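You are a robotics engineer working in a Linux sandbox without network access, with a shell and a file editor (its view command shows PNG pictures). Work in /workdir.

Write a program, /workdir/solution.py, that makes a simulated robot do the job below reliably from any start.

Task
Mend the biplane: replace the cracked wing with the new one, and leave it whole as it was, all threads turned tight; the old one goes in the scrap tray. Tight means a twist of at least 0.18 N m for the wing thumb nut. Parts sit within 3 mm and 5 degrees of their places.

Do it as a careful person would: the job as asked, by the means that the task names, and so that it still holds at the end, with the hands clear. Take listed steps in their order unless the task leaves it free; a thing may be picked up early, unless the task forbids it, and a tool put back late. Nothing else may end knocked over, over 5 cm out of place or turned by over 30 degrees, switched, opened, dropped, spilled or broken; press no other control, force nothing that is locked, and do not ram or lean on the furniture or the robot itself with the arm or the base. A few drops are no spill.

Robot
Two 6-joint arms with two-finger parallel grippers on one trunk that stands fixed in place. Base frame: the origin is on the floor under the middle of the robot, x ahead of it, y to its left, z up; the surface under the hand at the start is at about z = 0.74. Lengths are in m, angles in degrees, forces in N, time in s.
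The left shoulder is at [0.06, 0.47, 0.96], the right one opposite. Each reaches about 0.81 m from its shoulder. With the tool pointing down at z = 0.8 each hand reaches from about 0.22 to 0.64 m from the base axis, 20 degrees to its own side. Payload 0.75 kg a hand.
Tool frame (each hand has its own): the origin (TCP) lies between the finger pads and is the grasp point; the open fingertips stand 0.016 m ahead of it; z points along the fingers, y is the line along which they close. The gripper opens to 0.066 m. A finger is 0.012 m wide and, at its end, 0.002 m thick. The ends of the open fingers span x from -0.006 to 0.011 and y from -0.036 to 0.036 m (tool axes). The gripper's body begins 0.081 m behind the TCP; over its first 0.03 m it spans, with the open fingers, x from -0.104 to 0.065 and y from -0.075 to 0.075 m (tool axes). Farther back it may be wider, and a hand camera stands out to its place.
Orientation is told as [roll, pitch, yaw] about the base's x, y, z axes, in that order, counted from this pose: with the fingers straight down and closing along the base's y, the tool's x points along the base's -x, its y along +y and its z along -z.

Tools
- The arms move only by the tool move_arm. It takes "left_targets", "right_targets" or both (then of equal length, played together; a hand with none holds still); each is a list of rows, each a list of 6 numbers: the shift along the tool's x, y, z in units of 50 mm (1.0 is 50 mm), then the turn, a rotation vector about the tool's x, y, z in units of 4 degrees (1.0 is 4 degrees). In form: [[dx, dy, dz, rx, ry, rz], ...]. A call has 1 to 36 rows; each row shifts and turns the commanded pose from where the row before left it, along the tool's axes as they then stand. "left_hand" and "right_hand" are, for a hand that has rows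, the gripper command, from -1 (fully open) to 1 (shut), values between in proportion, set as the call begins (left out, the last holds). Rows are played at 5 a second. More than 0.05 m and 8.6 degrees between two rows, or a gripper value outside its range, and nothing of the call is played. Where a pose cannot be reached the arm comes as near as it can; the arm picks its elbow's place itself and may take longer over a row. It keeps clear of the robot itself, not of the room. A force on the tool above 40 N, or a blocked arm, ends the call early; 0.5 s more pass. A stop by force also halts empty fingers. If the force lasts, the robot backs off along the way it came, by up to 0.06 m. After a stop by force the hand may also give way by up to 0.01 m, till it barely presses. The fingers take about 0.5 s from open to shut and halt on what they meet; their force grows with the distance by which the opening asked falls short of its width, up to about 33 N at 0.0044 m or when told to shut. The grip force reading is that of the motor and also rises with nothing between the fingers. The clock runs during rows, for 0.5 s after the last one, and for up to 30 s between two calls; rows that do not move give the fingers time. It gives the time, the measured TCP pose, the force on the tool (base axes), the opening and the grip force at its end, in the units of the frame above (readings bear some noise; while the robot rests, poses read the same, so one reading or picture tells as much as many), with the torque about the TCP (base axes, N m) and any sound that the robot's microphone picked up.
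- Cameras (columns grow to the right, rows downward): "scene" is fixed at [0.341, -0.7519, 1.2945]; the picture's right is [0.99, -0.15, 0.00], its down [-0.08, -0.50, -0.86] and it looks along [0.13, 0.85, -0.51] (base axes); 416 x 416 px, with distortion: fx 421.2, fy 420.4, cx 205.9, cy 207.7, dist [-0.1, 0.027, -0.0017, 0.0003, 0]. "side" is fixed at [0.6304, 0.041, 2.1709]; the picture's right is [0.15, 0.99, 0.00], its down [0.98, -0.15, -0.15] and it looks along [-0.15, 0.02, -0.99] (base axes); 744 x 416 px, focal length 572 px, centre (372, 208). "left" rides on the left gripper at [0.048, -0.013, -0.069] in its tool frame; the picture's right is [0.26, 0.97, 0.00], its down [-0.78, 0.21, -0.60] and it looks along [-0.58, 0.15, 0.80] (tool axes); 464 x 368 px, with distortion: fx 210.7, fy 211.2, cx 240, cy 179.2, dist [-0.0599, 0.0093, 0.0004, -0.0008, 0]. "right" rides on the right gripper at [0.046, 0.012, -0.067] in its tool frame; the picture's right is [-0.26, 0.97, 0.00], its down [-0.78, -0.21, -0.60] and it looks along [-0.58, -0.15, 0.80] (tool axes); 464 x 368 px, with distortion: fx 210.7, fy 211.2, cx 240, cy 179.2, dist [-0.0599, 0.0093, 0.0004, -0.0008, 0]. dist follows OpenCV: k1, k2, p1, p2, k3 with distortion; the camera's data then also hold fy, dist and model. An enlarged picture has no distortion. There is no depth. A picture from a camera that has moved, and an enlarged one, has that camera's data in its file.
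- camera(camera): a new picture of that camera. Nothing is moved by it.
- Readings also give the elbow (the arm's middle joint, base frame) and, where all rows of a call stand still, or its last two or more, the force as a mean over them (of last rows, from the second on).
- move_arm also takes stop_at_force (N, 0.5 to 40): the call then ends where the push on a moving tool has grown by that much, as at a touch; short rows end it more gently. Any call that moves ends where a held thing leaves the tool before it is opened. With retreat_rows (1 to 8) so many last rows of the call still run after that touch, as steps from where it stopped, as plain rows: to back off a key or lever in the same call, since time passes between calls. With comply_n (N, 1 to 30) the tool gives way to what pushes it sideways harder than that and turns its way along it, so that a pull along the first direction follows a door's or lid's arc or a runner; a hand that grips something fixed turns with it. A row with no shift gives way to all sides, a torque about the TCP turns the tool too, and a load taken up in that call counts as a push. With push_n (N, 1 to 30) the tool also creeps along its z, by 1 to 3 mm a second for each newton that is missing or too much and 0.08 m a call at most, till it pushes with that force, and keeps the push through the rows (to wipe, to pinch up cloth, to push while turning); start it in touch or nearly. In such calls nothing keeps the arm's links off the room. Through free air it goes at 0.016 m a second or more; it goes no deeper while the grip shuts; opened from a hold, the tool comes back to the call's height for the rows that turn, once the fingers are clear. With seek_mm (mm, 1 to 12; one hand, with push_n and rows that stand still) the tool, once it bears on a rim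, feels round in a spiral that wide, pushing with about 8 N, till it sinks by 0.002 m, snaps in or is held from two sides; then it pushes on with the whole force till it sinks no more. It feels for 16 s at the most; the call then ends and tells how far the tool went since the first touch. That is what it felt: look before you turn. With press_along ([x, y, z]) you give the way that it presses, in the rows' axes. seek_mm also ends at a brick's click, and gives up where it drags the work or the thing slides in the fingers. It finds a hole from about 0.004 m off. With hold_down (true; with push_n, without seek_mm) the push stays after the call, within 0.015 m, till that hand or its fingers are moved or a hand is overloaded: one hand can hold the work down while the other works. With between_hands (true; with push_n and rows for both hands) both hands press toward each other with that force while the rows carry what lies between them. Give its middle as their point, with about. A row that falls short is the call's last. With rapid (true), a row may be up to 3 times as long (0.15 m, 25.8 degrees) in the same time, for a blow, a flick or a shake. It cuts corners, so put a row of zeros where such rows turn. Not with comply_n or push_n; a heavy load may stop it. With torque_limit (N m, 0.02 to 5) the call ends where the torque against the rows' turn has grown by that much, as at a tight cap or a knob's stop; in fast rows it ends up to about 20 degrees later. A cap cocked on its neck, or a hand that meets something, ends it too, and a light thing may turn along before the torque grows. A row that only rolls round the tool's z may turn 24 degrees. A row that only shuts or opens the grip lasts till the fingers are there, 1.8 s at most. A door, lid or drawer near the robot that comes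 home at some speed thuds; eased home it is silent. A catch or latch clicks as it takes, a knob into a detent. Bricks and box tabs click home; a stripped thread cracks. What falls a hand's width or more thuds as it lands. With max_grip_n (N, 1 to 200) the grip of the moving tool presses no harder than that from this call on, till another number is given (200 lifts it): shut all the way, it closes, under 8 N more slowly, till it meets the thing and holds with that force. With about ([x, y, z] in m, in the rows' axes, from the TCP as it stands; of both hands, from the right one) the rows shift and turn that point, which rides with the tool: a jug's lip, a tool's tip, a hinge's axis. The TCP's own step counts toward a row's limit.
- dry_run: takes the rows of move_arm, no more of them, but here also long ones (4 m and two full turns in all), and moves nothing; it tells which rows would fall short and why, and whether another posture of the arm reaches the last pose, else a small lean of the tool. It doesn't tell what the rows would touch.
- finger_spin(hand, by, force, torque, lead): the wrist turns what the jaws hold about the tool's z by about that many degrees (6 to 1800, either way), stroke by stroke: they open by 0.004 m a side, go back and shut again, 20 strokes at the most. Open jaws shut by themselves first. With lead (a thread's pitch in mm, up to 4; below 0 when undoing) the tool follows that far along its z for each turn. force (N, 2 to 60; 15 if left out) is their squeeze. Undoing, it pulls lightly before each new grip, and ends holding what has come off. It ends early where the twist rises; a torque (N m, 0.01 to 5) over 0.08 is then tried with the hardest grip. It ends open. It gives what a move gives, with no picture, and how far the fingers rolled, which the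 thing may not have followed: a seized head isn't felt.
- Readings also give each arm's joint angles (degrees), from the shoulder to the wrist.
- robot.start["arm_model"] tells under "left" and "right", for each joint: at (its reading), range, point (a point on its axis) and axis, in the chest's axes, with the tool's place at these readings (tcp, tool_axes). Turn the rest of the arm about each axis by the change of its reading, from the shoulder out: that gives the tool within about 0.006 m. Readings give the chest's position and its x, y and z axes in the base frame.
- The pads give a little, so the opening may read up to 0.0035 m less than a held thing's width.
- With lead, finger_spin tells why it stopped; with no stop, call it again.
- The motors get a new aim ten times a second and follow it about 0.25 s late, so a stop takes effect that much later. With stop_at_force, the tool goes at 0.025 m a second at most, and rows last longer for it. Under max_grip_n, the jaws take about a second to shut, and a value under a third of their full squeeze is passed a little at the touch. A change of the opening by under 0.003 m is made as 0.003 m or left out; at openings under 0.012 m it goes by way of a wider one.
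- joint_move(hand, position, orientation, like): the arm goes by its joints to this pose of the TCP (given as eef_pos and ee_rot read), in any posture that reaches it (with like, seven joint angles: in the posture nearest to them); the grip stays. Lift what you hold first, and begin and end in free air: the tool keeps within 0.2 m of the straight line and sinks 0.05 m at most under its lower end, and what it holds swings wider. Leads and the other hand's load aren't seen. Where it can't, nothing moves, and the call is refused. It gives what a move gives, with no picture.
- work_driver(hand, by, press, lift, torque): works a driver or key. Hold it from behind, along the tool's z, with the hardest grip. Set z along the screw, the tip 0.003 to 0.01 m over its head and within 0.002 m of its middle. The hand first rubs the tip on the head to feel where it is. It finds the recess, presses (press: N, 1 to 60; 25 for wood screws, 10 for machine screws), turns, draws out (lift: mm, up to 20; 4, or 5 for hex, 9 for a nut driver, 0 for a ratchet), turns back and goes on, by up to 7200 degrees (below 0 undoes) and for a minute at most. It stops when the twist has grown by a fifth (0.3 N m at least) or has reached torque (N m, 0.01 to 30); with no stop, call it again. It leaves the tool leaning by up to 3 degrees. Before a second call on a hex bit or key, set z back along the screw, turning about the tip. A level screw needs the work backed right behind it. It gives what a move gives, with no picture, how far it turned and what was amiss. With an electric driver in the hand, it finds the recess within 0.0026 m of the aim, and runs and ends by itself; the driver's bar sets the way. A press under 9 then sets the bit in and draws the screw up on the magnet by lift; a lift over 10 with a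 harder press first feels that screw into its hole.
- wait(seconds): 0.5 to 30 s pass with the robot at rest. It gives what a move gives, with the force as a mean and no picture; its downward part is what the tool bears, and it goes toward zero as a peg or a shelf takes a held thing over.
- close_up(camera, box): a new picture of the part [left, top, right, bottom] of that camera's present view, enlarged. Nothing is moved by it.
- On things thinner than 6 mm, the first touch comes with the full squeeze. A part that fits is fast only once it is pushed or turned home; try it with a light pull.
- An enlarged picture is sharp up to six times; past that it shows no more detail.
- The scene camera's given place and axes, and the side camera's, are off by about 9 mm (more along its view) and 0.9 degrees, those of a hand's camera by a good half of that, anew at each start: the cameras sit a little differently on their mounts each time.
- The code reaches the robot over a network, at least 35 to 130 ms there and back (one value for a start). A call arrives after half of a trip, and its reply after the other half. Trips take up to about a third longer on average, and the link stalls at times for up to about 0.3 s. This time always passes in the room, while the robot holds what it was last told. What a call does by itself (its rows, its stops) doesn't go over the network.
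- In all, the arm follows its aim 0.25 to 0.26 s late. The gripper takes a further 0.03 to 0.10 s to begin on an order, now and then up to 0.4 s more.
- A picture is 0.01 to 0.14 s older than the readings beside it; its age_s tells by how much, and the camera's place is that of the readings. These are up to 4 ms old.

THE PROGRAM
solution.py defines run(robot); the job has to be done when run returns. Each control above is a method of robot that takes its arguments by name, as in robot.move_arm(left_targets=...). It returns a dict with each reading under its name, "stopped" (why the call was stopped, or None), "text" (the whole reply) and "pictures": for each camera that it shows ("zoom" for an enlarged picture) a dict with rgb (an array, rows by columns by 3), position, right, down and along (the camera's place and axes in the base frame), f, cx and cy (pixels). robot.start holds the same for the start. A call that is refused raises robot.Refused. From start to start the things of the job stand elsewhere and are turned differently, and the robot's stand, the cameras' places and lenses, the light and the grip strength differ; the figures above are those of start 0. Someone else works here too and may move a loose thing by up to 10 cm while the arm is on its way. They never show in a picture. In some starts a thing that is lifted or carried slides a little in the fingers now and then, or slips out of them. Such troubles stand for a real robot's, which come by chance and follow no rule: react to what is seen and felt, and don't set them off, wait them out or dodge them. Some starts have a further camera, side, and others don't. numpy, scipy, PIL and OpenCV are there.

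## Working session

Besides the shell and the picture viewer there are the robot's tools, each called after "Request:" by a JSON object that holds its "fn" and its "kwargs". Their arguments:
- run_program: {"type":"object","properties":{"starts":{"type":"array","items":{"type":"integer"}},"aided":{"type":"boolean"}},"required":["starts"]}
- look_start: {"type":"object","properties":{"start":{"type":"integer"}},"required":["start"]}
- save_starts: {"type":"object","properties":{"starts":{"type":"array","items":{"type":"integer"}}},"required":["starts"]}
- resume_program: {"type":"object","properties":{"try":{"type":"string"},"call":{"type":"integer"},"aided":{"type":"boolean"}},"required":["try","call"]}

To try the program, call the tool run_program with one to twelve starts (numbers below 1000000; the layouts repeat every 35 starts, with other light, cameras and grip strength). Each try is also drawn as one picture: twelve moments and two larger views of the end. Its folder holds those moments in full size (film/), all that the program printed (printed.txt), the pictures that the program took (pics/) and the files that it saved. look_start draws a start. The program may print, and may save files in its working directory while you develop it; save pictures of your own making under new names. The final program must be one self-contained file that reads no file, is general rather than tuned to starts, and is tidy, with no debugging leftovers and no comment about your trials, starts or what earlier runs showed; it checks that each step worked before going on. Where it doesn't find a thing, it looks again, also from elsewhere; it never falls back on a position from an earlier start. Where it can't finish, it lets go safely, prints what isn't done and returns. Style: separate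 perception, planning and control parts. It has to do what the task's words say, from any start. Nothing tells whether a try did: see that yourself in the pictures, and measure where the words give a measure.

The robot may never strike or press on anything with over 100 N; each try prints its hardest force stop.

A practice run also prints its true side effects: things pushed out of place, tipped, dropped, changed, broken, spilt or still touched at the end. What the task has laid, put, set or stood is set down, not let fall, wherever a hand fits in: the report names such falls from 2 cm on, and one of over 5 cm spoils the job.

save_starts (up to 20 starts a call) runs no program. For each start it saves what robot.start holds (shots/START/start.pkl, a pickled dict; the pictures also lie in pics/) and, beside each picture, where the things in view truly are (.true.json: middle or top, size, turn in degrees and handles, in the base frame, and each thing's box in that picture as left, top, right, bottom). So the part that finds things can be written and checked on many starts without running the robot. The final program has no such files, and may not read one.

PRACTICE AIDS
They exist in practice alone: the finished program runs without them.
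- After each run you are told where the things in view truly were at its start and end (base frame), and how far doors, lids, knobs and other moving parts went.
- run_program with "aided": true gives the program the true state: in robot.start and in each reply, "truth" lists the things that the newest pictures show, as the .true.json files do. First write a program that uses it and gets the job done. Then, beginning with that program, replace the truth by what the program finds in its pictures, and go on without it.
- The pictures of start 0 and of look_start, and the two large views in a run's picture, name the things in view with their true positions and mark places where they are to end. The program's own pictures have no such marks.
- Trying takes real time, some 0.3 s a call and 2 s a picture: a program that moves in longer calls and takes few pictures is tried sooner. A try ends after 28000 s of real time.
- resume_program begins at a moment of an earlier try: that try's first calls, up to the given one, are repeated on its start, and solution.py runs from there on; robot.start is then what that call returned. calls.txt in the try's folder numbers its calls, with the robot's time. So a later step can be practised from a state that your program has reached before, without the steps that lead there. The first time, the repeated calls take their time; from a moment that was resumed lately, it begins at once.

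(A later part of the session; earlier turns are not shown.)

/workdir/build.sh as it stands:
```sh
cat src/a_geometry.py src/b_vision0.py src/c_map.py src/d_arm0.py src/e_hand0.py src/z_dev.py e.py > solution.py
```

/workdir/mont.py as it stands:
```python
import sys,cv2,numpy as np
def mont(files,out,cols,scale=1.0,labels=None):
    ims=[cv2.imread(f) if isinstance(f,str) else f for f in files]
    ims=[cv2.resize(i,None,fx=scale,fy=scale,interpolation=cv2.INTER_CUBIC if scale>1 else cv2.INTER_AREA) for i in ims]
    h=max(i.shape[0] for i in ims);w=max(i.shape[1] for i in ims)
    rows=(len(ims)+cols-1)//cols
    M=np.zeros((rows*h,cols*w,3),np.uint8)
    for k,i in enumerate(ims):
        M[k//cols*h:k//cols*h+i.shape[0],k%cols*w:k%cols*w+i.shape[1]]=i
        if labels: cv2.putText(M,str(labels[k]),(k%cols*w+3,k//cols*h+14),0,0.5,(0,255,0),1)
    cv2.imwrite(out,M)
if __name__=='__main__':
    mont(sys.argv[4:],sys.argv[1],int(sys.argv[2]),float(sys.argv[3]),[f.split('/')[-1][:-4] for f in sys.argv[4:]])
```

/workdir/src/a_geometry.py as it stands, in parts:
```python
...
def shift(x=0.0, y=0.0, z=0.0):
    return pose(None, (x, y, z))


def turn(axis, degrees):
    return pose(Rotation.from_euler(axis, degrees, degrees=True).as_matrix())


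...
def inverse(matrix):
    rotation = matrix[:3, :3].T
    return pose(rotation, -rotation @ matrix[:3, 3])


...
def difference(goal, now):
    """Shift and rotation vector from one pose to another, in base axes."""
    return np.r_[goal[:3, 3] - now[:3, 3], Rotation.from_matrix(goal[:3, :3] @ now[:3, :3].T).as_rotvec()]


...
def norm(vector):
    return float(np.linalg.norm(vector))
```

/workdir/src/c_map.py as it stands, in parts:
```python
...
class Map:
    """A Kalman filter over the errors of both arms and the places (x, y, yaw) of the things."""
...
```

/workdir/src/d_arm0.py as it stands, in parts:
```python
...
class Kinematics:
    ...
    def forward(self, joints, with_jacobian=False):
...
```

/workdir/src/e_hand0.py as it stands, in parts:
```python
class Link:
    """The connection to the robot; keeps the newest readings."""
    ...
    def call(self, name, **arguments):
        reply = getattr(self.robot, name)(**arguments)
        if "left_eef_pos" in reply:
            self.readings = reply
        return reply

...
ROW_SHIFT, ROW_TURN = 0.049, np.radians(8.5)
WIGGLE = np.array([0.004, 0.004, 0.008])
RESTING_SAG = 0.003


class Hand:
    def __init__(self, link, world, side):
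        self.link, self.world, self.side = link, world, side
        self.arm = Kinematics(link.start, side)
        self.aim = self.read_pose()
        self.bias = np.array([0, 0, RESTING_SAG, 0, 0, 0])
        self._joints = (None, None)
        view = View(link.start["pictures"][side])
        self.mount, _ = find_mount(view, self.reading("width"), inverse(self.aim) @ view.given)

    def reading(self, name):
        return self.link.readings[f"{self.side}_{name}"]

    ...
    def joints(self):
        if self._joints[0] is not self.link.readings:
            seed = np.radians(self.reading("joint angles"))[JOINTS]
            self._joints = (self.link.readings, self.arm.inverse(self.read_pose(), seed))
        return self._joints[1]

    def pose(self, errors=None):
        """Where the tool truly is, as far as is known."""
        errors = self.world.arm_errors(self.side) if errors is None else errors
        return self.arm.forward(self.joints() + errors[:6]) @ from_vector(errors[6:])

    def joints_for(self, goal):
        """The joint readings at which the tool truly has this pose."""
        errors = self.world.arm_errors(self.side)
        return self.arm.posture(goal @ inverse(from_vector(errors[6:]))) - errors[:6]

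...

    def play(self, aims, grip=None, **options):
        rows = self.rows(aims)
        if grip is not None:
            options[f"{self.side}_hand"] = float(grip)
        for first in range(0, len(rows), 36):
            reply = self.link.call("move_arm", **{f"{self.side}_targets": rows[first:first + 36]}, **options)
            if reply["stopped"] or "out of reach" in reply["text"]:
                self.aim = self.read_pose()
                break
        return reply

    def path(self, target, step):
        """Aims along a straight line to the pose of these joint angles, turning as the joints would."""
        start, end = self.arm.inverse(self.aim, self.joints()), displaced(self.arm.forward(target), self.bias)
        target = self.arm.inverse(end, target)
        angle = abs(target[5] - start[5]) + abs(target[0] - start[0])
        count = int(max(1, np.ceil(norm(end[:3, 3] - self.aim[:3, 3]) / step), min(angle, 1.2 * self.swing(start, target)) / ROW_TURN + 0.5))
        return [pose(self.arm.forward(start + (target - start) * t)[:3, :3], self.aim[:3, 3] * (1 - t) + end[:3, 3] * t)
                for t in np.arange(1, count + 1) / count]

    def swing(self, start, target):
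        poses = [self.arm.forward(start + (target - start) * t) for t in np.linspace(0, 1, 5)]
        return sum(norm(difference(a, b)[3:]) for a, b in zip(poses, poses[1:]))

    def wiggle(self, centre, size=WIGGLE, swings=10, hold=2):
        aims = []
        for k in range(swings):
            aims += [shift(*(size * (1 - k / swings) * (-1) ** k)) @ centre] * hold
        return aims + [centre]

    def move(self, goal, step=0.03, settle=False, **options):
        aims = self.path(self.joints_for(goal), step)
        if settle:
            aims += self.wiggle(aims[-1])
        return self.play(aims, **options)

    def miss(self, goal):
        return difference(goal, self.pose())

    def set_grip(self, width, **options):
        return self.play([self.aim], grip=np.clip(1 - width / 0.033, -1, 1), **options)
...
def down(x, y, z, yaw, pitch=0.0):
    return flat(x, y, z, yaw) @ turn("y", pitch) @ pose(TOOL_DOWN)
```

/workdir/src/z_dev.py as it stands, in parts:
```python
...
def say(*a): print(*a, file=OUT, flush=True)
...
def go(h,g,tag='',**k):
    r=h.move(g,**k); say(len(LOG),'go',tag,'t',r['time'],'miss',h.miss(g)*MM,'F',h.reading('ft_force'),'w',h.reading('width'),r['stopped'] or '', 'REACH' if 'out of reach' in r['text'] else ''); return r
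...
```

Request:
{"fn": "run_program", "kwargs": {"starts": [0], "aided": true}}

```text
start 0: the program ran to its end; ended at 104 s after 25 calls; force stops 0; side effects: none; picture: runs/009_start0/film.png
truly, at the start (base frame, m): biplane fuselage middle [0.451, 0.126, 0.799], turned 140.0 degrees; new wing middle [0.472, 0.361, 0.757], turned -72.0 degrees; red cabin block middle [0.473, 0.152, 0.822], turned 140.0 degrees; upper wing middle [0.473, 0.152, 0.822], turned 140.0 degrees; wing thumb nut middle [0.473, 0.152, 0.852], turned 140.0 degrees; cracked wing middle [0.473, 0.152, 0.801], turned 140.0 degrees; scrap tray top [0.55, -0.2, 0.744], turned -90.0 degrees; scrap tray middle [0.55, -0.2, 0.751], turned -90.0 degrees
truly, at the end (base frame, m): biplane fuselage middle [0.45, 0.13, 0.799], turned 138.0 degrees; new wing middle [0.472, 0.361, 0.757], turned -72.0 degrees; red cabin block middle [0.473, 0.155, 0.822], turned 138.0 degrees; upper wing middle [0.473, 0.155, 0.822], turned 139.0 degrees; wing thumb nut middle [0.473, 0.156, 0.853], turned 71.0 degrees; cracked wing middle [0.473, 0.156, 0.801], turned 139.0 degrees; scrap tray top [0.55, -0.2, 0.744], turned -90.0 degrees; wing rest middle [0.472, 0.361, 0.747], turned -72.0 degrees; leaflet middle [0.776, 0.101, 0.873], turned -82.0 degrees; scrap tray middle [0.55, -0.2, 0.751], turned -90.0 degrees
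```

```bash
cd /workdir && cat > last.sh <<'E'
d=$(ls -d runs/* | tail -1); n=${d%%_*}; for x in ${n}_*; do echo "== $x"; cat $x/out.txt; done
E
sh last.sh; d=$(ls -d runs/* | tail -1); python3 mont.py tmp/m.png 4 0.9 $d/pics/0*left.png
```

```text
== runs/009_start0
1 go  t 2.6 miss [-0.3   0.3  -1.9  -0.14 -0.01 -0.1 ] F [-11.1, 7.9, -4.4] w 0.0661  
2 go  t 3.7 miss [-0.8   0.7   1.1  -0.32 -0.38  0.  ] F [8.1, -6.9, 2.0] w 0.0661  
  sight plane 150 158 inn [-4.55  7.07  0.73  0.67  2.85  1.46] chi 1.8 err [-0.02 -0.03  0.3  -0.62  2.3  -0.01]
4 go  t 6.5 miss [-1.64 -2.02 -3.72 -0.39 -0.13 -0.59] F [-12.9, 10.8, -3.4] w 0.0661  
  sight plane 136 149 inn [-0.66  0.62 -0.89 -1.05  0.49  0.08] chi 2.5 err [-0.02 -0.13  0.41 -0.15  2.66 -0.57]
6 go  t 7.6 miss [-1.34  0.61  4.36 -0.6  -0.98 -0.12] F [13.0, -9.6, 0.4] w 0.0661  
  sight plane 185 226 inn [-2.11 -0.56 -0.12  1.18 -0.23  0.05] chi 6.0 err [-0.05 -0.65  1.22 -1.11  1.98 -1.14]
8 go  t 14.1 miss [-0.66 -1.31 -3.13 -0.25  0.04  0.07] F [-7.8, 6.1, -0.6] w 0.0661  
  sight plane 144 153 inn [ 1.2   0.19  0.23  0.23  0.01 -0.11] chi 2.2 err [-0.07 -0.58  1.08 -1.09  2.02 -1.24]
10 go  t 19.1 miss [-1.37  0.73 -1.59 -0.19  0.08  0.07] F [3.5, -2.7, 0.6] w 0.0661  
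  sight plane 134 153 inn [ 0.18  0.1   0.31  0.11  0.1  -0.01] chi 0.8 err [-0.07 -0.55  1.06 -1.06  2.06 -1.28]
12 go  t 20.0 miss [-1.83  1.03 -7.13 -0.02  0.27  0.08] F [2.3, -2.0, 2.2] w 0.0661  
  sight plane 131 152 inn [-0.1   0.1   0.16 -0.02 -0.03 -0.  ] chi 0.3 err [-0.08 -0.55  1.06 -1.04  2.04 -1.29]
14 shut t 21.3 [0.4719, 0.1449, 0.8705] [-0.6, -2.7, -38.4] F [2.2, -2.1, 4.6] T [0.19, 0.02, 0.01] w 0.0266 33.1 
  truth [('wing thumb nut', [0.473, 0.152, 0.852], 140.0, 0), ('upper wing', [0.473, 0.152, 0.822], 140.0, 0)]
17 spin t 31.2 [0.4694, 0.1472, 0.8713] [-1.4, 1.4, 81.3] F [-3.2, 1.9, -0.3] T [0.03, 0.03, 0.01] w 0.0418 0.0 
fingers rolled: -120.0 | strokes: 2
  truth [('wing thumb nut', [0.471, 0.153, 0.853], -101.0, 0), ('upper wing', [0.471, 0.153, 0.822], 141.0, 0)]
20 spin t 61.4 [0.4697, 0.1478, 0.8718] [-0.7, 1.8, 107.4] F [-2.3, 1.4, -0.3] T [-0.18, -0.16, 0.02] w 0.0418 0.1 
fingers rolled: -120.0 | strokes: 4
  truth [('wing thumb nut', [0.471, 0.153, 0.853], 17.0, 0), ('upper wing', [0.472, 0.153, 0.822], 140.0, 0)]
23 spin t 103.6 [0.4649, 0.1414, 0.8773] [1.6, 2.0, 137.6] F [-2.0, 2.4, 0.6] T [-0.19, -0.13, 0.01] w 0.0 25.7 the grip shut on nothing
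fingers rolled: -62.0 | strokes: 3 | stopped: the grip shut on nothing
  truth [('wing thumb nut', [0.473, 0.156, 0.853], 71.0, 0), ('upper wing', [0.473, 0.155, 0.822], 139.0, 0)]
```

View /workdir/tmp/m.png

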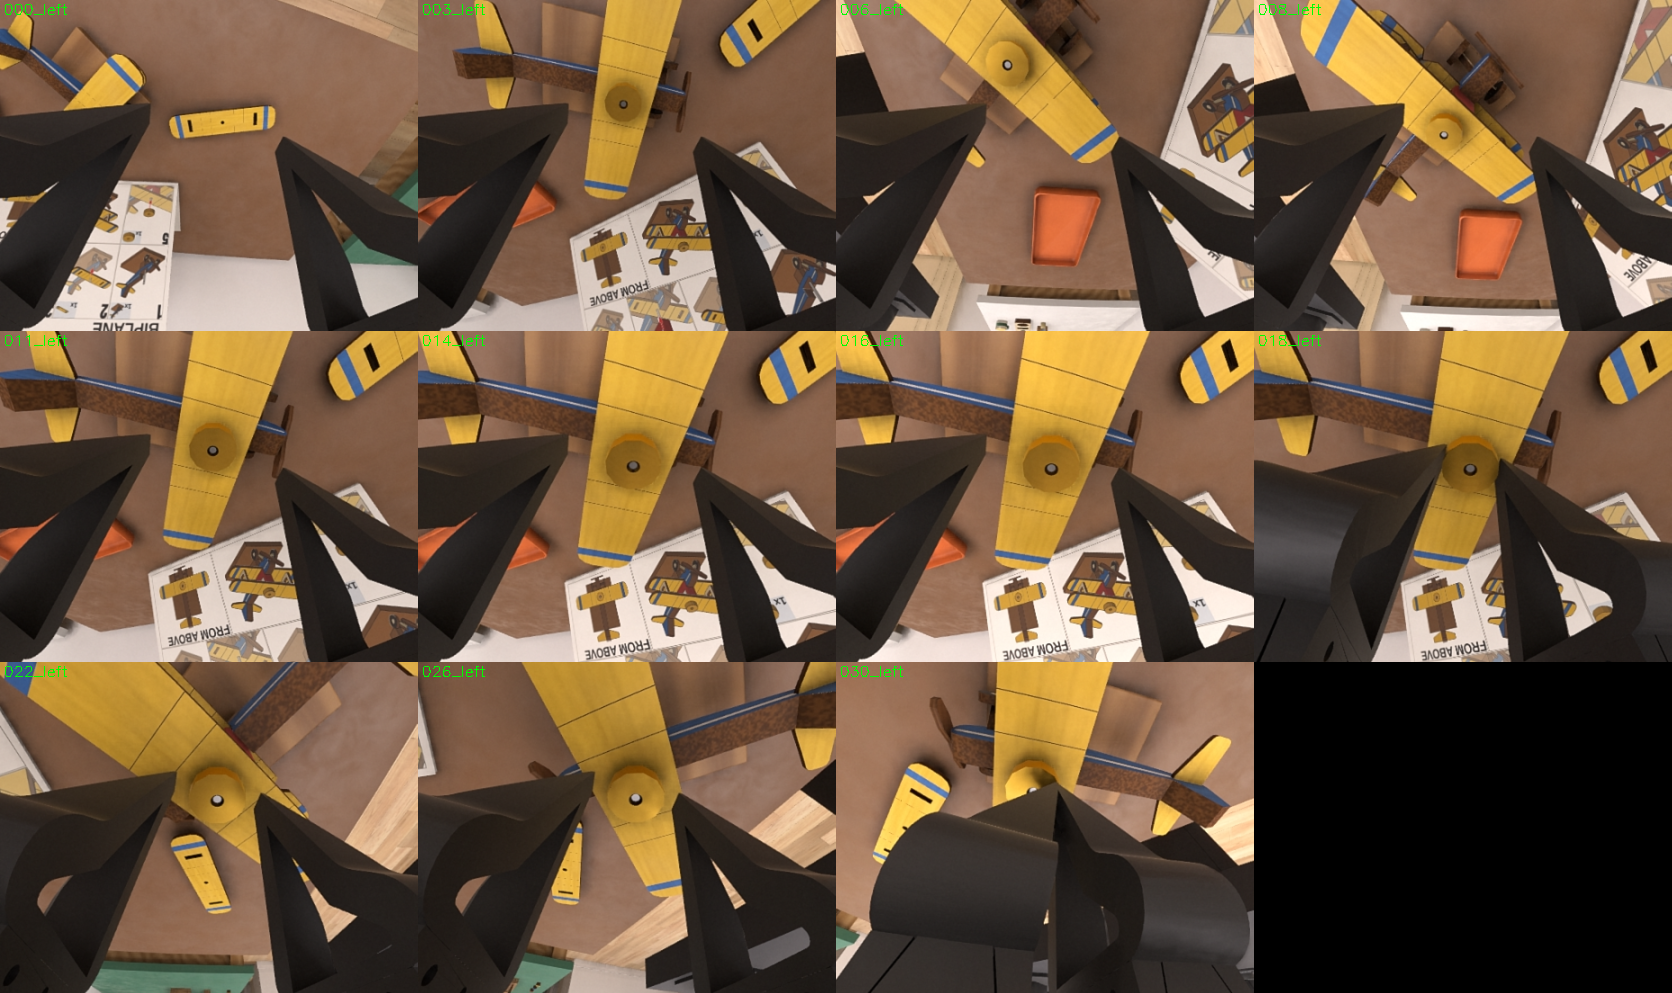

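```bash
cd /workdir && cat > e.py <<'E'
def experiment(robot):
    link=Link(robot);W=Map();h=Hand(link,W,'left');h.bias*=0
    g=down(.45,.2,.95,-30)
    go(h,g)
    q0=h.joints_for(g); sg=np.array([1,1,-1,1,1,1.])
    seq=list(np.arange(0,2.01,.2))+list(np.arange(1.8,-2.01,-.2))+list(np.arange(-1.8,.01,.2))
    for a in seq:
        c=q0+np.radians(a)*sg*[.5,1,1,.5,.5,.5]
        r=h.play([h.arm.forward(c)])
        say(round(a,1),r['time'],'q',np.degrees(h.joints()-q0),'cmd-q',np.degrees(c-h.joints()),h.reading('ft_force'))
    for k in range(6):
        r=link.call('wait',seconds=2);say('w',r['time'],'q',np.degrees(h.joints()-q0))
    for amp,n in ((2,1),(2,3),(4,1),(4,4),(8,2),(8,8)):
      for s in (1,-1):
        a0=0 if s>0 else amp;a1=amp-a0
        cs=[q0+np.radians(a0+(a1-a0)*(k+1)/n)*sg*[.5,.5,.5,.5,.5,.5] for k in range(n)]
        r=h.play([h.arm.forward(c) for c in cs]);c=cs[-1]
        e=np.degrees(c-h.joints())
        r=h.play([h.aim])
        say(amp,n,s,r['time'],'cmd-q',e,np.degrees(c-h.joints()),h.reading('ft_force'))
E
sh build.sh
```

```text
(no output)
```

Request:
{"fn": "run_program", "kwargs": {"starts": [0,16]}}

```text
start 0: the program ran to its end; ended at 73 s after 72 calls; force stops 0; side effects: none; picture: runs/010_start0/film.png
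truly, at the start (base frame, m): biplane fuselage middle [0.451, 0.126, 0.799], turned 140.0 degrees; new wing middle [0.472, 0.361, 0.757], turned -72.0 degrees; red cabin block middle [0.473, 0.152, 0.822], turned 140.0 degrees; upper wing middle [0.473, 0.152, 0.822], turned 140.0 degrees; wing thumb nut middle [0.473, 0.152, 0.852], turned 140.0 degrees; cracked wing middle [0.473, 0.152, 0.801], turned 140.0 degrees; scrap tray top [0.55, -0.2, 0.744], turned -90.0 degrees; scrap tray middle [0.55, -0.2, 0.751], turned -90.0 degrees
truly, at the end (base frame, m): biplane fuselage middle [0.451, 0.126, 0.799], turned 140.0 degrees; new wing middle [0.472, 0.361, 0.757], turned -72.0 degrees; red cabin block middle [0.473, 0.152, 0.822], turned 140.0 degrees; upper wing middle [0.473, 0.152, 0.822], turned 140.0 degrees; wing thumb nut middle [0.473, 0.152, 0.852], turned 140.0 degrees; cracked wing middle [0.473, 0.152, 0.801], turned 140.0 degrees; scrap tray top [0.55, -0.2, 0.744], turned -90.0 degrees; leaflet middle [0.776, 0.101, 0.873], turned -82.0 degrees; scrap tray middle [0.55, -0.2, 0.751], turned -90.0 degrees

start 16: the program ran to its end; ended at 77 s after 72 calls; force stops 0; side effects: none; picture: runs/010_start16/film.png
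truly, at the start (base frame, m): biplane fuselage middle [0.436, 0.068, 0.799], turned 175.0 degrees; new wing middle [0.503, 0.344, 0.757], turned -79.0 degrees; red cabin block middle [0.439, 0.102, 0.822], turned 175.0 degrees; upper wing middle [0.439, 0.102, 0.822], turned 175.0 degrees; wing thumb nut middle [0.439, 0.102, 0.852], turned 175.0 degrees; cracked wing middle [0.439, 0.102, 0.801], turned 175.0 degrees; scrap tray top [0.5, -0.25, 0.744], turned -90.0 degrees; wing rest middle [0.503, 0.344, 0.747], turned -79.0 degrees; scrap tray middle [0.5, -0.25, 0.751], turned -90.0 degrees
truly, at the end (base frame, m): biplane fuselage middle [0.436, 0.068, 0.799], turned 175.0 degrees; new wing middle [0.503, 0.344, 0.757], turned -79.0 degrees; red cabin block middle [0.439, 0.102, 0.822], turned 175.0 degrees; upper wing middle [0.439, 0.102, 0.822], turned 175.0 degrees; wing thumb nut middle [0.439, 0.102, 0.852], turned 175.0 degrees; cracked wing middle [0.439, 0.102, 0.801], turned 175.0 degrees; scrap tray top [0.5, -0.25, 0.744], turned -90.0 degrees; wing rest middle [0.503, 0.344, 0.747], turned -79.0 degrees; scrap tray middle [0.5, -0.25, 0.751], turned -90.0 degrees; leaflet middle [0.79, 0.079, 0.873], turned -86.0 degrees
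```

```bash
cd /workdir && sh last.sh
```

```text
== runs/010_start0
1 go  t 2.2 miss [ 1.7  -1.3   0.3  -0.25 -0.43 -0.4 ] F [-7.7, 4.6, -0.9] w 0.0661  
0.0 3.0 q [-0.03 -0.03  0.06  0.04  0.38  0.36] cmd-q [ 0.03  0.03 -0.06 -0.04 -0.38 -0.36] [-9.0, 6.8, -1.4]
0.2 3.7 q [-0.03  0.01  0.05  0.04  0.34  0.36] cmd-q [ 0.13  0.19 -0.25  0.06 -0.24 -0.26] [-9.1, 6.2, -1.3]
0.4 4.5 q [ 0.15  0.28 -0.3   0.03  0.32  0.34] cmd-q [ 0.05  0.12 -0.1   0.17 -0.12 -0.14] [-8.9, 6.3, -2.0]
0.6 5.2 q [ 0.26  0.37 -0.28  0.03  0.21  0.45] cmd-q [ 0.04  0.23 -0.32  0.27  0.09 -0.15] [-8.8, 7.1, -2.1]
0.8 6.0 q [ 0.39  0.42 -0.41  0.03  0.29  0.59] cmd-q [ 0.01  0.38 -0.39  0.37  0.11 -0.19] [-5.8, 4.8, 0.5]
1.0 6.7 q [ 0.39  0.91 -0.86  0.18  0.74  0.56] cmd-q [ 0.11  0.09 -0.14  0.32 -0.24 -0.06] [-9.6, 7.0, -2.7]
1.2 7.5 q [ 0.46  0.93 -0.92  0.18  0.78  0.52] cmd-q [ 0.14  0.27 -0.28  0.42 -0.18  0.08] [-5.4, 4.3, -0.4]
1.4 8.3 q [ 0.63  1.21 -1.26  0.18  0.84  0.7 ] cmd-q [ 0.07  0.19 -0.14  0.52 -0.14  0.  ] [-9.5, 7.1, -2.0]
1.6 9.1 q [ 0.62  1.48 -1.41  0.71  0.86  0.69] cmd-q [ 0.18  0.12 -0.19  0.09 -0.06  0.11] [-9.5, 7.4, -2.3]
1.8 9.8 q [ 0.62  1.63 -1.58  0.71  0.89  0.7 ] cmd-q [ 0.28  0.17 -0.22  0.19  0.01  0.2 ] [-10.0, 6.5, -2.0]
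2.0 10.7 q [ 0.83  1.69 -1.63  0.72  0.98  0.81] cmd-q [ 0.17  0.31 -0.37  0.28  0.02  0.19] [-7.8, 5.3, -1.1]
1.8 11.4 q [ 0.83  1.7  -1.61  0.71  0.84  0.81] cmd-q [ 0.07  0.1  -0.19  0.19  0.06  0.09] [-2.7, 1.5, -1.0]
1.6 12.2 q [ 0.83  1.7  -1.61  0.72  0.94  0.81] cmd-q [-0.03 -0.1   0.01  0.08 -0.14 -0.01] [-6.7, 5.6, -2.7]
1.4 12.9 q [ 0.83  1.72 -1.65  0.71  0.97  0.7 ] cmd-q [-0.13 -0.32  0.25 -0.01 -0.27 -0.  ] [-2.9, 1.3, -0.5]
1.2 13.7 q [ 0.71  1.8  -1.73  0.6   0.88  0.61] cmd-q [-0.11 -0.6   0.53 -0.   -0.28 -0.01] [7.6, -5.7, 1.8]
1.0 14.6 q [ 0.68  1.77 -1.65  0.6   0.84  0.58] cmd-q [-0.18 -0.77  0.65 -0.1  -0.34 -0.08] [7.6, -5.1, 0.2]
0.8 15.3 q [ 0.47  1.8  -1.63  0.61  0.88  0.36] cmd-q [-0.07 -1.    0.83 -0.21 -0.48  0.04] [9.3, -5.7, 1.0]
0.6 16.1 q [ 0.43  1.77 -1.28  0.52  0.77  0.33] cmd-q [-0.13 -1.17  0.68 -0.22 -0.47 -0.03] [9.6, -7.2, -0.1]
0.4 16.8 q [ 0.46  1.72 -0.91  0.13  0.59  0.33] cmd-q [-0.26 -1.32  0.51  0.07 -0.39 -0.13] [12.4, -8.3, 0.8]
0.2 17.6 q [ 0.35  1.58 -0.74  0.12  0.46  0.33] cmd-q [-0.25 -1.38  0.54 -0.02 -0.36 -0.23] [9.1, -6.2, 0.4]
0.0 18.3 q [ 0.31  1.47 -0.73  0.11  0.46  0.29] cmd-q [-0.31 -1.47  0.73 -0.11 -0.46 -0.29] [10.6, -7.2, 0.2]
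-0.2 19.1 q [ 0.05  1.48 -0.73  0.1   0.45  0.03] cmd-q [-0.15 -1.68  0.93 -0.2  -0.55 -0.13] [8.6, -6.5, -0.9]
-0.4 19.8 q [ 0.03  0.94 -0.14 -0.34  0.03 -0.01] cmd-q [-0.23 -1.34  0.54  0.14 -0.23 -0.19] [10.8, -8.4, 0.1]
-0.6 20.6 q [-0.2   0.87 -0.06 -0.34  0.02 -0.13] cmd-q [-0.1  -1.47  0.66  0.04 -0.32 -0.17] [11.7, -7.4, -0.1]
-0.8 21.4 q [-0.26  0.84 -0.06 -0.34  0.06 -0.19] cmd-q [-0.14 -1.64  0.86 -0.06 -0.46 -0.21] [8.4, -6.4, -1.5]
-1.0 22.1 q [-0.42  0.58  0.12 -0.36 -0.07 -0.35] cmd-q [-0.08 -1.58  0.88 -0.14 -0.43 -0.15] [11.7, -8.6, 0.5]
-1.2 22.9 q [-0.4   0.46  0.24 -0.67 -0.15 -0.37] cmd-q [-0.2  -1.66  0.96  0.07 -0.45 -0.23] [9.7, -6.7, -1.5]
-1.4 23.6 q [-0.61  0.16  0.52 -0.58 -0.24 -0.5 ] cmd-q [-0.09 -1.56  0.88 -0.12 -0.46 -0.2 ] [11.4, -7.6, 0.9]
-1.6 24.4 q [-0.66  0.13  0.55 -0.58 -0.24 -0.64] cmd-q [-0.14 -1.73  1.05 -0.22 -0.56 -0.16] [10.5, -6.9, 0.5]
-1.8 25.2 q [-0.68 -0.19  0.88 -0.9  -0.42 -0.6 ] cmd-q [-0.22 -1.61  0.92  0.   -0.48 -0.3 ] [11.4, -8.0, 0.1]
-2.0 26.0 q [-0.9  -0.43  1.23 -0.9  -0.54 -0.81] cmd-q [-0.1  -1.57  0.77 -0.1  -0.46 -0.19] [11.8, -7.2, 1.1]
-1.8 26.8 q [-0.9  -0.52  1.35 -0.91 -0.67 -0.92] cmd-q [ 0.   -1.28  0.45  0.01 -0.23  0.02] [7.2, -4.9, -1.2]
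-1.6 27.5 q [-0.89 -0.51  1.33 -0.91 -0.66 -0.91] cmd-q [ 0.09 -1.09  0.27  0.11 -0.14  0.11] [7.2, -4.3, -0.2]
-1.4 28.3 q [-0.89 -0.48  1.27 -0.92 -0.73 -0.8 ] cmd-q [ 0.19 -0.92  0.13  0.22  0.03  0.1 ] [11.3, -6.6, 1.4]
-1.2 29.0 q [-0.84 -0.47  1.2  -0.82 -0.68 -0.77] cmd-q [ 0.24 -0.73 -0.    0.22  0.08  0.17] [2.5, -1.3, -1.7]
-1.0 29.8 q [-0.71 -0.57  1.34 -0.82 -0.82 -0.64] cmd-q [ 0.21 -0.43 -0.34  0.32  0.32  0.14] [2.9, -1.8, -0.8]
-0.8 30.5 q [-0.75 -0.52  1.23 -0.38 -0.28 -0.77] cmd-q [ 0.35 -0.28 -0.43 -0.02 -0.12  0.37] [-5.1, 3.8, -3.6]
-0.6 31.3 q [-0.58 -0.52  1.15 -0.39 -0.3  -0.6 ] cmd-q [ 0.28 -0.08 -0.55  0.09  0.    0.3 ] [-5.8, 4.7, -2.9]
-0.4 32.0 q [-0.34 -0.53  0.87 -0.41 -0.31 -0.36] cmd-q [ 0.14  0.13 -0.47  0.21  0.11  0.16] [-7.4, 5.7, -1.9]
-0.2 32.8 q [-0.18 -0.53  0.73 -0.42 -0.37 -0.2 ] cmd-q [ 0.08  0.33 -0.53  0.32  0.27  0.1 ] [-7.9, 5.8, -2.6]
-0.0 33.5 q [-0.04 -0.18  0.02 -0.29  0.38 -0.09] cmd-q [ 0.04  0.18 -0.02  0.29 -0.38  0.09] [-9.9, 6.8, -3.1]
w 36.1 q [-0.01 -0.18 -0.02 -0.3   0.32 -0.06]
w 38.7 q [-0.02 -0.14 -0.12 -0.3   0.39 -0.06]
w 41.2 q [ 0.01 -0.1  -0.21 -0.3   0.43 -0.04]
w 43.8 q [ 0.02 -0.06 -0.28 -0.3   0.46 -0.03]
w 46.3 q [-0.04 -0.03 -0.34 -0.19  0.48 -0.1 ]
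w 48.9 q [-0.02 -0.01 -0.37 -0.19  0.5  -0.18]
2 1 1 50.6 cmd-q [ 0.07  0.07  0.07  0.06 -0.35  0.03] [ 0.07  0.02  0.13  0.06 -0.36  0.03] [-1.3, 1.2, 1.2]
2 1 -1 52.1 cmd-q [-0.23 -0.93  0.93 -0.16 -0.69 -0.3 ] [-0.14 -0.93  0.79 -0.15 -0.46 -0.11] [7.1, -5.5, 0.7]
2 3 1 54.0 cmd-q [ 0.08  0.05 -0.2   0.39  0.1   0.29] [ 0.08  0.   -0.1   0.37 -0.05  0.19] [-6.9, 4.2, -2.3]
2 3 -1 55.9 cmd-q [-0.13 -0.92  0.89 -0.15 -0.55 -0.01] [-0.12 -0.91  0.85 -0.15 -0.53  0.  ] [6.4, -5.1, 2.5]
4 1 1 57.5 cmd-q [ 0.15  0.24 -0.25  0.14  0.11  0.25] [ 0.17  0.01  0.06  0.11 -0.17  0.16] [-8.5, 7.1, -2.1]
4 1 -1 59.0 cmd-q [ 0.07 -1.43  0.82 -0.1  -0.58 -0.11] [ 0.08 -1.44  0.83 -0.1  -0.58 -0.1 ] [11.3, -7.7, 1.2]
4 4 1 61.2 cmd-q [ 0.22  0.07 -0.03  0.31 -0.26  0.18] [ 0.19  0.04  0.    0.3  -0.27  0.15] [-5.4, 3.5, -1.6]
4 4 -1 63.3 cmd-q [-0.32 -1.22  0.39  0.02 -0.08 -0.13] [-0.31 -1.18  0.31  0.02 -0.04 -0.11] [10.6, -7.9, 0.3]
8 2 1 65.0 cmd-q [-0.06  0.17 -0.19  0.39  0.02 -0.01] [-0.06  0.1  -0.05  0.37 -0.13 -0.12] [-9.1, 7.4, -1.6]
8 2 -1 66.7 cmd-q [-0.11 -1.52  0.65 -0.02 -0.43 -0.51] [-0.09 -1.45  0.26  0.01  0.08 -0.09] [12.5, -8.3, 0.4]
8 8 1 69.7 cmd-q [ 0.2   0.1  -0.01  0.21 -0.07  0.27] [ 0.2   0.04  0.09  0.2  -0.21  0.26] [-9.0, 7.4, -1.7]
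8 8 -1 72.6 cmd-q [-0.32 -1.49  0.88  0.1  -0.6  -0.24] [-0.32 -1.46  0.84  0.1  -0.59 -0.24] [10.2, -6.3, 0.7]
== runs/010_start16
1 go  t 2.1 miss [ 0.5  -3.8   0.5  -0.24 -0.21 -0.1 ] F [-8.8, 6.6, -2.2] w 0.0659  
0.0 2.9 q [-0.32 -0.12  0.28 -0.08  0.15 -0.21] cmd-q [ 0.32  0.12 -0.28  0.08 -0.15  0.21] [-8.7, 6.2, -1.9]
0.2 3.7 q [-0.23  0.13 -0.12 -0.08  0.31 -0.22] cmd-q [ 0.33  0.07 -0.08  0.18 -0.21  0.32] [-8.3, 6.7, -1.5]
0.4 4.5 q [-0.09  0.33 -0.24 -0.08  0.22 -0.08] cmd-q [ 0.29  0.07 -0.16  0.28 -0.02  0.28] [-9.7, 6.9, -2.8]
0.6 5.4 q [ 0.09  0.34 -0.38 -0.08  0.24  0.1 ] cmd-q [ 0.21  0.26 -0.22  0.38  0.06  0.2 ] [-6.3, 4.8, -0.8]
0.8 6.2 q [ 0.11  0.59 -0.56  0.34  0.35  0.15] cmd-q [ 0.29  0.21 -0.24  0.06  0.05  0.25] [-9.3, 7.3, -2.3]
1.0 7.0 q [ 0.35  0.83 -0.94  0.34  0.49  0.29] cmd-q [ 0.15  0.17 -0.06  0.16  0.01  0.21] [-8.8, 5.8, -1.0]
1.2 7.8 q [ 0.35  0.86 -0.98  0.34  0.49  0.29] cmd-q [ 0.25  0.34 -0.22  0.26  0.11  0.31] [-6.7, 6.2, -1.5]
1.4 8.7 q [ 0.58  1.4  -1.63  0.49  1.08  0.6 ] cmd-q [ 0.12 -0.    0.23  0.21 -0.38  0.1 ] [-8.4, 6.0, -1.6]
1.6 9.5 q [ 0.68  1.6  -1.8   0.49  1.05  0.69] cmd-q [ 0.12 -0.    0.2   0.31 -0.25  0.11] [-8.6, 6.9, -2.3]
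1.8 10.3 q [ 0.73  1.67 -1.91  0.81  1.17  0.69] cmd-q [ 0.17  0.13  0.11  0.09 -0.27  0.21] [-4.5, 3.4, -0.1]
2.0 11.1 q [ 0.83  1.71 -1.87  0.81  1.09  0.79] cmd-q [ 0.17  0.29 -0.13  0.19 -0.09  0.21] [-6.0, 3.8, 0.7]
1.8 11.9 q [ 0.83  1.73 -1.88  0.81  1.08  0.79] cmd-q [ 0.07  0.07  0.08  0.09 -0.18  0.11] [-4.5, 4.6, -0.6]
1.6 12.8 q [ 0.83  1.73 -1.88  0.81  1.08  0.79] cmd-q [-0.03 -0.13  0.28 -0.01 -0.28  0.01] [0.5, -1.1, 1.9]
1.4 13.6 q [ 0.83  1.72 -1.85  0.81  1.06  0.78] cmd-q [-0.13 -0.32  0.45 -0.11 -0.36 -0.08] [1.0, -0.9, 1.6]
1.2 14.4 q [ 0.67  1.77 -1.92  0.6   1.1   0.67] cmd-q [-0.07 -0.57  0.72 -0.   -0.5  -0.07] [5.0, -4.2, 1.7]
1.0 15.2 q [ 0.7   1.77 -1.9   0.5   1.09  0.72] cmd-q [-0.2  -0.77  0.9  -0.   -0.59 -0.22] [1.8, -1.0, 0.6]
0.8 16.1 q [ 0.4   1.68 -1.71  0.5   0.99  0.41] cmd-q [ 0.   -0.88  0.91 -0.1  -0.59 -0.01] [6.9, -4.1, 1.0]
0.6 16.9 q [ 0.36  1.7  -1.2   0.5   0.46  0.37] cmd-q [-0.06 -1.1   0.6  -0.2  -0.16 -0.07] [8.5, -7.3, 1.3]
0.4 17.7 q [ 0.21  1.68 -0.91  0.51  0.39  0.22] cmd-q [-0.01 -1.28  0.51 -0.31 -0.19 -0.02] [9.6, -7.8, 0.1]
0.2 18.6 q [ 0.16  1.71 -0.91  0.42  0.47  0.18] cmd-q [-0.06 -1.51  0.71 -0.32 -0.37 -0.08] [10.6, -7.3, 0.1]
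0.0 19.4 q [ 0.09  1.23 -0.29  0.19  0.05  0.15] cmd-q [-0.09 -1.23  0.29 -0.19 -0.05 -0.15] [11.5, -6.9, 0.3]
-0.2 20.2 q [-0.01  1.1  -0.16  0.18 -0.05  0.06] cmd-q [-0.09 -1.3   0.36 -0.28 -0.05 -0.16] [11.3, -8.3, -0.2]
-0.4 21.1 q [-0.2   1.05 -0.16  0.17 -0.   -0.13] cmd-q [ 0.   -1.45  0.56 -0.37 -0.2  -0.07] [9.0, -5.4, -2.0]
-0.6 22.0 q [-0.21  1.   -0.17 -0.33  0.1  -0.15] cmd-q [-0.09 -1.6   0.77  0.03 -0.4  -0.15] [7.5, -5.5, -2.1]
-0.8 22.8 q [-0.4   0.89 -0.18 -0.35  0.12 -0.43] cmd-q [-0.   -1.69  0.98 -0.05 -0.52  0.03] [11.2, -7.3, 0.5]
-1.0 23.6 q [-0.47  0.49  0.33 -0.47 -0.28 -0.48] cmd-q [-0.03 -1.49  0.67 -0.03 -0.22 -0.02] [11.4, -7.4, -0.6]
-1.2 24.5 q [-0.46  0.27  0.61 -0.58 -0.33 -0.55] cmd-q [-0.14 -1.47  0.59 -0.02 -0.27 -0.05] [12.3, -7.0, 0.1]
-1.4 25.3 q [-0.5   0.25  0.63 -0.57 -0.34 -0.48] cmd-q [-0.2  -1.65  0.77 -0.13 -0.36 -0.22] [8.0, -5.1, -1.2]
-1.6 26.1 q [-0.67 -0.02  0.97 -0.58 -0.41 -0.66] cmd-q [-0.13 -1.58  0.63 -0.22 -0.39 -0.14] [11.0, -8.8, 0.4]
-1.8 27.0 q [-0.73 -0.38  1.32 -0.8  -0.68 -0.66] cmd-q [-0.17 -1.42  0.48 -0.1  -0.22 -0.24] [11.1, -7.5, 0.3]
-2.0 27.8 q [-0.84 -0.43  1.4  -0.9  -0.71 -0.75] cmd-q [-0.16 -1.57  0.6  -0.1  -0.29 -0.25] [12.0, -8.5, 1.0]
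-1.8 28.6 q [-0.87 -0.54  1.55 -0.91 -0.85 -0.78] cmd-q [-0.03 -1.26  0.25  0.01 -0.05 -0.12] [9.3, -5.8, 0.7]
-1.6 29.4 q [-0.87 -0.54  1.54 -0.91 -0.84 -0.78] cmd-q [ 0.07 -1.06  0.06  0.11  0.04 -0.02] [6.9, -4.7, 1.1]
-1.4 30.2 q [-0.7  -0.54  1.45 -0.91 -0.75 -0.51] cmd-q [-0.   -0.86 -0.05  0.21  0.05 -0.19] [2.4, -0.7, -1.8]
-1.2 31.1 q [-0.74 -0.53  1.2  -0.69 -0.31 -0.61] cmd-q [ 0.14 -0.67  0.    0.09 -0.29  0.01] [-4.1, 2.5, -3.0]
-1.0 31.9 q [-0.73 -0.53  1.15 -0.69 -0.27 -0.6 ] cmd-q [ 0.23 -0.47 -0.15  0.19 -0.23  0.1 ] [0.3, 0.0, -1.5]
-0.8 32.7 q [-0.53 -0.57  1.19 -0.7  -0.37 -0.49] cmd-q [ 0.13 -0.23 -0.39  0.3  -0.03  0.09] [-3.0, 2.2, -2.8]
-0.6 33.5 q [-0.42 -0.53  0.78 -0.61 -0.2  -0.4 ] cmd-q [ 0.12 -0.07 -0.18  0.31 -0.1   0.1 ] [-7.2, 5.5, -2.2]
-0.4 34.4 q [-0.17 -0.58  0.48 -0.53 -0.17 -0.27] cmd-q [-0.03  0.18 -0.08  0.33 -0.03  0.07] [-9.6, 5.8, -2.0]
-0.2 35.2 q [-0.14 -0.31  0.21 -0.21  0.02 -0.2 ] cmd-q [ 0.04  0.11 -0.01  0.11 -0.12  0.1 ] [-6.7, 4.3, -0.5]
-0.0 36.0 q [-0.06 -0.06 -0.04 -0.2   0.11 -0.22] cmd-q [ 0.06  0.06  0.04  0.2  -0.11  0.22] [-9.1, 5.5, -1.8]
w 38.6 q [-0.03 -0.06 -0.08 -0.21  0.05 -0.19]
w 41.2 q [-0.03 -0.03 -0.14 -0.21  0.09 -0.19]
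w 43.9 q [-0.    0.02 -0.22 -0.21  0.12 -0.16]
w 46.5 q [-0.    0.05 -0.27 -0.21  0.14 -0.16]
w 49.1 q [ 0.    0.07 -0.33 -0.21  0.17 -0.16]
w 51.7 q [-0.03  0.08 -0.34 -0.11  0.17 -0.21]
2 1 1 53.4 cmd-q [ 0.19 -0.11  0.61  0.19 -0.43  0.03] [ 0.23 -0.11  0.63  0.09 -0.44 -0.02] [-4.7, 3.7, -1.3]
2 1 -1 55.1 cmd-q [-0.05 -1.1   0.29 -0.39 -0.17  0.12] [-0.04 -1.07  0.2  -0.39 -0.11  0.14] [10.0, -7.7, 0.2]
2 3 1 57.2 cmd-q [-0.07 -0.1  -0.15  0.35 -0.1   0.04] [-0.07 -0.12 -0.09  0.35 -0.13  0.04] [-6.3, 5.9, -1.7]
2 3 -1 59.2 cmd-q [-0.13 -1.12  0.7  -0.18 -0.57  0.01] [-0.15 -1.1   0.67 -0.08 -0.56 -0.03] [8.6, -6.9, 1.3]
4 1 1 60.9 cmd-q [-0.07  0.82 -1.11  0.15  0.6   0.04] [-0.09  0.69 -0.87  0.14  0.38  0.01] [-8.1, 5.8, -1.8]
4 1 -1 62.7 cmd-q [-0.1  -1.11  0.   -0.02 -0.19 -0.4 ] [-0.1  -1.   -0.06 -0.   -0.14 -0.1 ] [11.3, -7.7, 0.1]
4 4 1 65.0 cmd-q [-0.03  0.41 -0.56  0.44  0.22  0.22] [-0.04  0.4  -0.53  0.44  0.19  0.21] [-9.7, 6.9, -2.0]
4 4 -1 67.2 cmd-q [-0.22 -1.32  0.37 -0.19 -0.03 -0.18] [-0.25 -1.32  0.36 -0.09 -0.04 -0.23] [11.6, -8.6, 0.3]
8 2 1 69.1 cmd-q [-0.08  0.47 -0.66  0.22  0.42  0.02] [-0.12  0.42 -0.55  0.22  0.36 -0.02] [-9.2, 6.8, -1.9]
8 2 -1 70.9 cmd-q [ 0.11 -1.84  0.79 -0.31 -0.12 -0.13] [ 0.08 -1.83  0.81 -0.1  -0.17 -0.  ] [9.5, -5.3, -0.1]
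8 8 1 74.0 cmd-q [ 0.04 -0.1   0.03  0.39  0.07 -0.  ] [-0.02 -0.2   0.21  0.29  0.01 -0.05] [-6.8, 6.0, -0.5]
8 8 -1 77.1 cmd-q [-0.11 -1.47  0.68 -0.41 -0.38 -0.23] [-0.11 -1.46  0.69 -0.41 -0.4  -0.23] [11.3, -8.4, -0.2]
```

```bash
cd /workdir && python3 - <<'E'
s=open('src/e_hand0.py').read()
a=s.index("    def play(self");b=s.index("    def miss(self")
new='''    def play(self, aims, grip=None, **options):
        rows = self.rows(aims)
        if grip is not None:
            options[f"{self.side}_hand"] = float(grip)
        for first in range(0, len(rows), 36):
            reply = self.link.call("move_arm", **{f"{self.side}_targets": rows[first:first + 36]}, **options)
            if reply["stopped"] or "out of reach" in reply["text"]:
                self.resync()
                break
        return reply

    def resync(self):
        self.aim = self.command(self.joints())

    def command(self, joints, directions=0.0):
        """The aim that brings the joints to these angles when they turn in these directions."""
        return self.arm.forward(joints + self.sag + FRICTION * directions)

    def path(self, target, step):
        """Joint angles along a straight line of the tool."""
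        start = self.joints()
        ends = [self.arm.forward(joints)[:3, 3] for joints in (start, target)]
        turns = [self.arm.forward(start + (target - start) * t) for t in np.linspace(0, 1, 5)]
        angle = sum(norm(difference(a, b)[3:]) for a, b in zip(turns, turns[1:]))
        count = int(max(norm(ends[1] - ends[0]) / step, angle / np.radians(7.5))) + 1
        path = []
        for t in np.arange(count + 1) / count:
            blend = start + (target - start) * t
            path.append(self.arm.inverse(pose(self.arm.forward(blend)[:3, :3], ends[0] * (1 - t) + ends[1] * t), blend))
        return path

    def move(self, goal, step=0.03, **options):
        path = self.path(self.joints_for(goal), step)
        directions = [np.clip((b - a) * (len(path) - 1) / np.radians(0.15), -1, 1) for a, b in zip(path, path[1:])]
        aims = [self.command(joints, way) for joints, way in zip(path[1:], directions)]
        reply = self.play(aims + [aims[-1], self.command(path[-1])], **options)
        moved = abs(path[-1] - path[0]) > np.radians(1.0)
        self.sag += 0.3 * moved * (path[-1] - self.joints())
        return reply

'''
s=s[:a]+new+s[b:]
s=s.replace('''WIGGLE = np.array([0.004, 0.004, 0.008])
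RESTING_SAG = 0.003
''','''FRICTION = np.radians([0.16, 0.8, 0.43, 0.2, 0.17, 0.16])
SAG = np.radians([0.0, -0.65, 0.22, 0.0, -0.2, 0.0])
''').replace("self.bias = np.array([0, 0, RESTING_SAG, 0, 0, 0])","self.sag = SAG.copy()")
open('src/e_hand0.py','w').write(s)
E
cat > e.py <<'E'
def experiment(robot):
    link=Link(robot);W=Map();h=Hand(link,W,'left');rng=np.random.default_rng(2)
    def rt(g):
        d=g[:3,3]-h.arm.shoulder; return turn('z',np.degrees(np.arctan2(d[1],d[0])))[:3,:3]
    def m(g): return -(h.miss(g)[:3]@rt(g))*1000
    sg=np.array([1,1,-1,1,1,1.])
    def cart(q,size,n,hold,lo=0):
        c=h.command(q); R=rt(c); a=[]
        for k in range(n): a+=[shift(*(R@np.array(size)/1000*(1-(1-lo)*k/n)*(-1)**k))@c]*hold
        return a+[c]
    def joint(q,hi,lo,n,hold,sg=sg):
        a=[]
        for k,v in enumerate(np.linspace(hi,lo,n)): a+=[h.command(q,sg*v*(-1)**k)]*hold
        return a+[h.command(q)]
    V=[lambda q:cart(q,(5,4,0),10,2),lambda q:cart(q,(7,4,0),10,1),lambda q:joint(q,np.array([3,1.6,2,3,3,3]),.8,8,2),
       lambda q:joint(q,np.array([4,2,3,4,4,4]),1,10,1),lambda q:joint(q,np.array([3,0,2.2,3,3,3]),np.array([.8,0,.8,.8,.8,.8]),8,2),lambda q:cart(q,(4,4,9),10,2)]
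    for c in ((.45,.2),(.5,.12)):
      go(h,down(*c,1.0,-30))
      for rep in range(5):
        for v,f in enumerate(V):
            g=down(c[0]+rng.normal()*.01,c[1]+rng.normal()*.01,.94,-30)
            h.move(shift(z=rng.uniform(.01,.03))@g);m0=m(shift(z=h.pose()[2,3]-.94)@g);h.move(g);m1=m(g);q=h.joints_for(g);e1=np.degrees(h.joints()-q)
            h.play(f(q))
            say('V',c[0],v,*m1.round(2),*m(g).round(2),*np.degrees(h.joints()-q).round(2),*e1.round(2),*np.degrees(h.sag).round(2))
E
sh build.sh
```

```text
(no output)
```

Request:
{"fn": "run_program", "kwargs": {"starts": [0,16], "aided": true}}

```text
start 0: the program ran to its end; ended at 302 s after 182 calls; force stops 4, the hardest at 51 N; side effects: none; picture: runs/011_start0/film.png
truly, at the start (base frame, m): biplane fuselage middle [0.451, 0.126, 0.799], turned 140.0 degrees; new wing middle [0.472, 0.361, 0.757], turned -72.0 degrees; red cabin block middle [0.473, 0.152, 0.822], turned 140.0 degrees; upper wing middle [0.473, 0.152, 0.822], turned 140.0 degrees; wing thumb nut middle [0.473, 0.152, 0.852], turned 140.0 degrees; cracked wing middle [0.473, 0.152, 0.801], turned 140.0 degrees; scrap tray top [0.55, -0.2, 0.744], turned -90.0 degrees; scrap tray middle [0.55, -0.2, 0.751], turned -90.0 degrees
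truly, at the end (base frame, m): biplane fuselage middle [0.347, 0.216, 0.799], turned 147.0 degrees; new wing middle [0.472, 0.361, 0.757], turned -72.0 degrees; red cabin block middle [0.365, 0.244, 0.822], turned 147.0 degrees; upper wing middle [0.365, 0.244, 0.822], turned 147.0 degrees; wing thumb nut middle [0.365, 0.244, 0.852], turned 147.0 degrees; cracked wing middle [0.365, 0.244, 0.801], turned 147.0 degrees; scrap tray top [0.55, -0.2, 0.744], turned -90.0 degrees; scrap tray middle [0.55, -0.2, 0.751], turned -90.0 degrees; leaflet middle [0.776, 0.101, 0.873], turned -82.0 degrees

start 16: the program ran to its end; ended at 367 s after 182 calls; force stops 16, the hardest at 60 N; side effects: none; picture: runs/011_start16/film.png
truly, at the start (base frame, m): biplane fuselage middle [0.436, 0.068, 0.799], turned 175.0 degrees; new wing middle [0.503, 0.344, 0.757], turned -79.0 degrees; red cabin block middle [0.439, 0.102, 0.822], turned 175.0 degrees; upper wing middle [0.439, 0.102, 0.822], turned 175.0 degrees; wing thumb nut middle [0.439, 0.102, 0.852], turned 175.0 degrees; cracked wing middle [0.439, 0.102, 0.801], turned 175.0 degrees; scrap tray top [0.5, -0.25, 0.744], turned -90.0 degrees; wing rest middle [0.503, 0.344, 0.747], turned -79.0 degrees; scrap tray middle [0.5, -0.25, 0.751], turned -90.0 degrees
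truly, at the end (base frame, m): biplane fuselage middle [0.437, -0.07, 0.799], turned -151.0 degrees; new wing middle [0.503, 0.344, 0.757], turned -79.0 degrees; red cabin block middle [0.421, -0.041, 0.822], turned -150.0 degrees; upper wing middle [0.421, -0.041, 0.822], turned -151.0 degrees; wing thumb nut middle [0.421, -0.041, 0.852], turned -150.0 degrees; cracked wing middle [0.421, -0.041, 0.801], turned -150.0 degrees; scrap tray top [0.51, -0.273, 0.744], turned -90.0 degrees; wing rest middle [0.503, 0.344, 0.747], turned -79.0 degrees; scrap tray middle [0.51, -0.273, 0.751], turned -90.0 degrees
```

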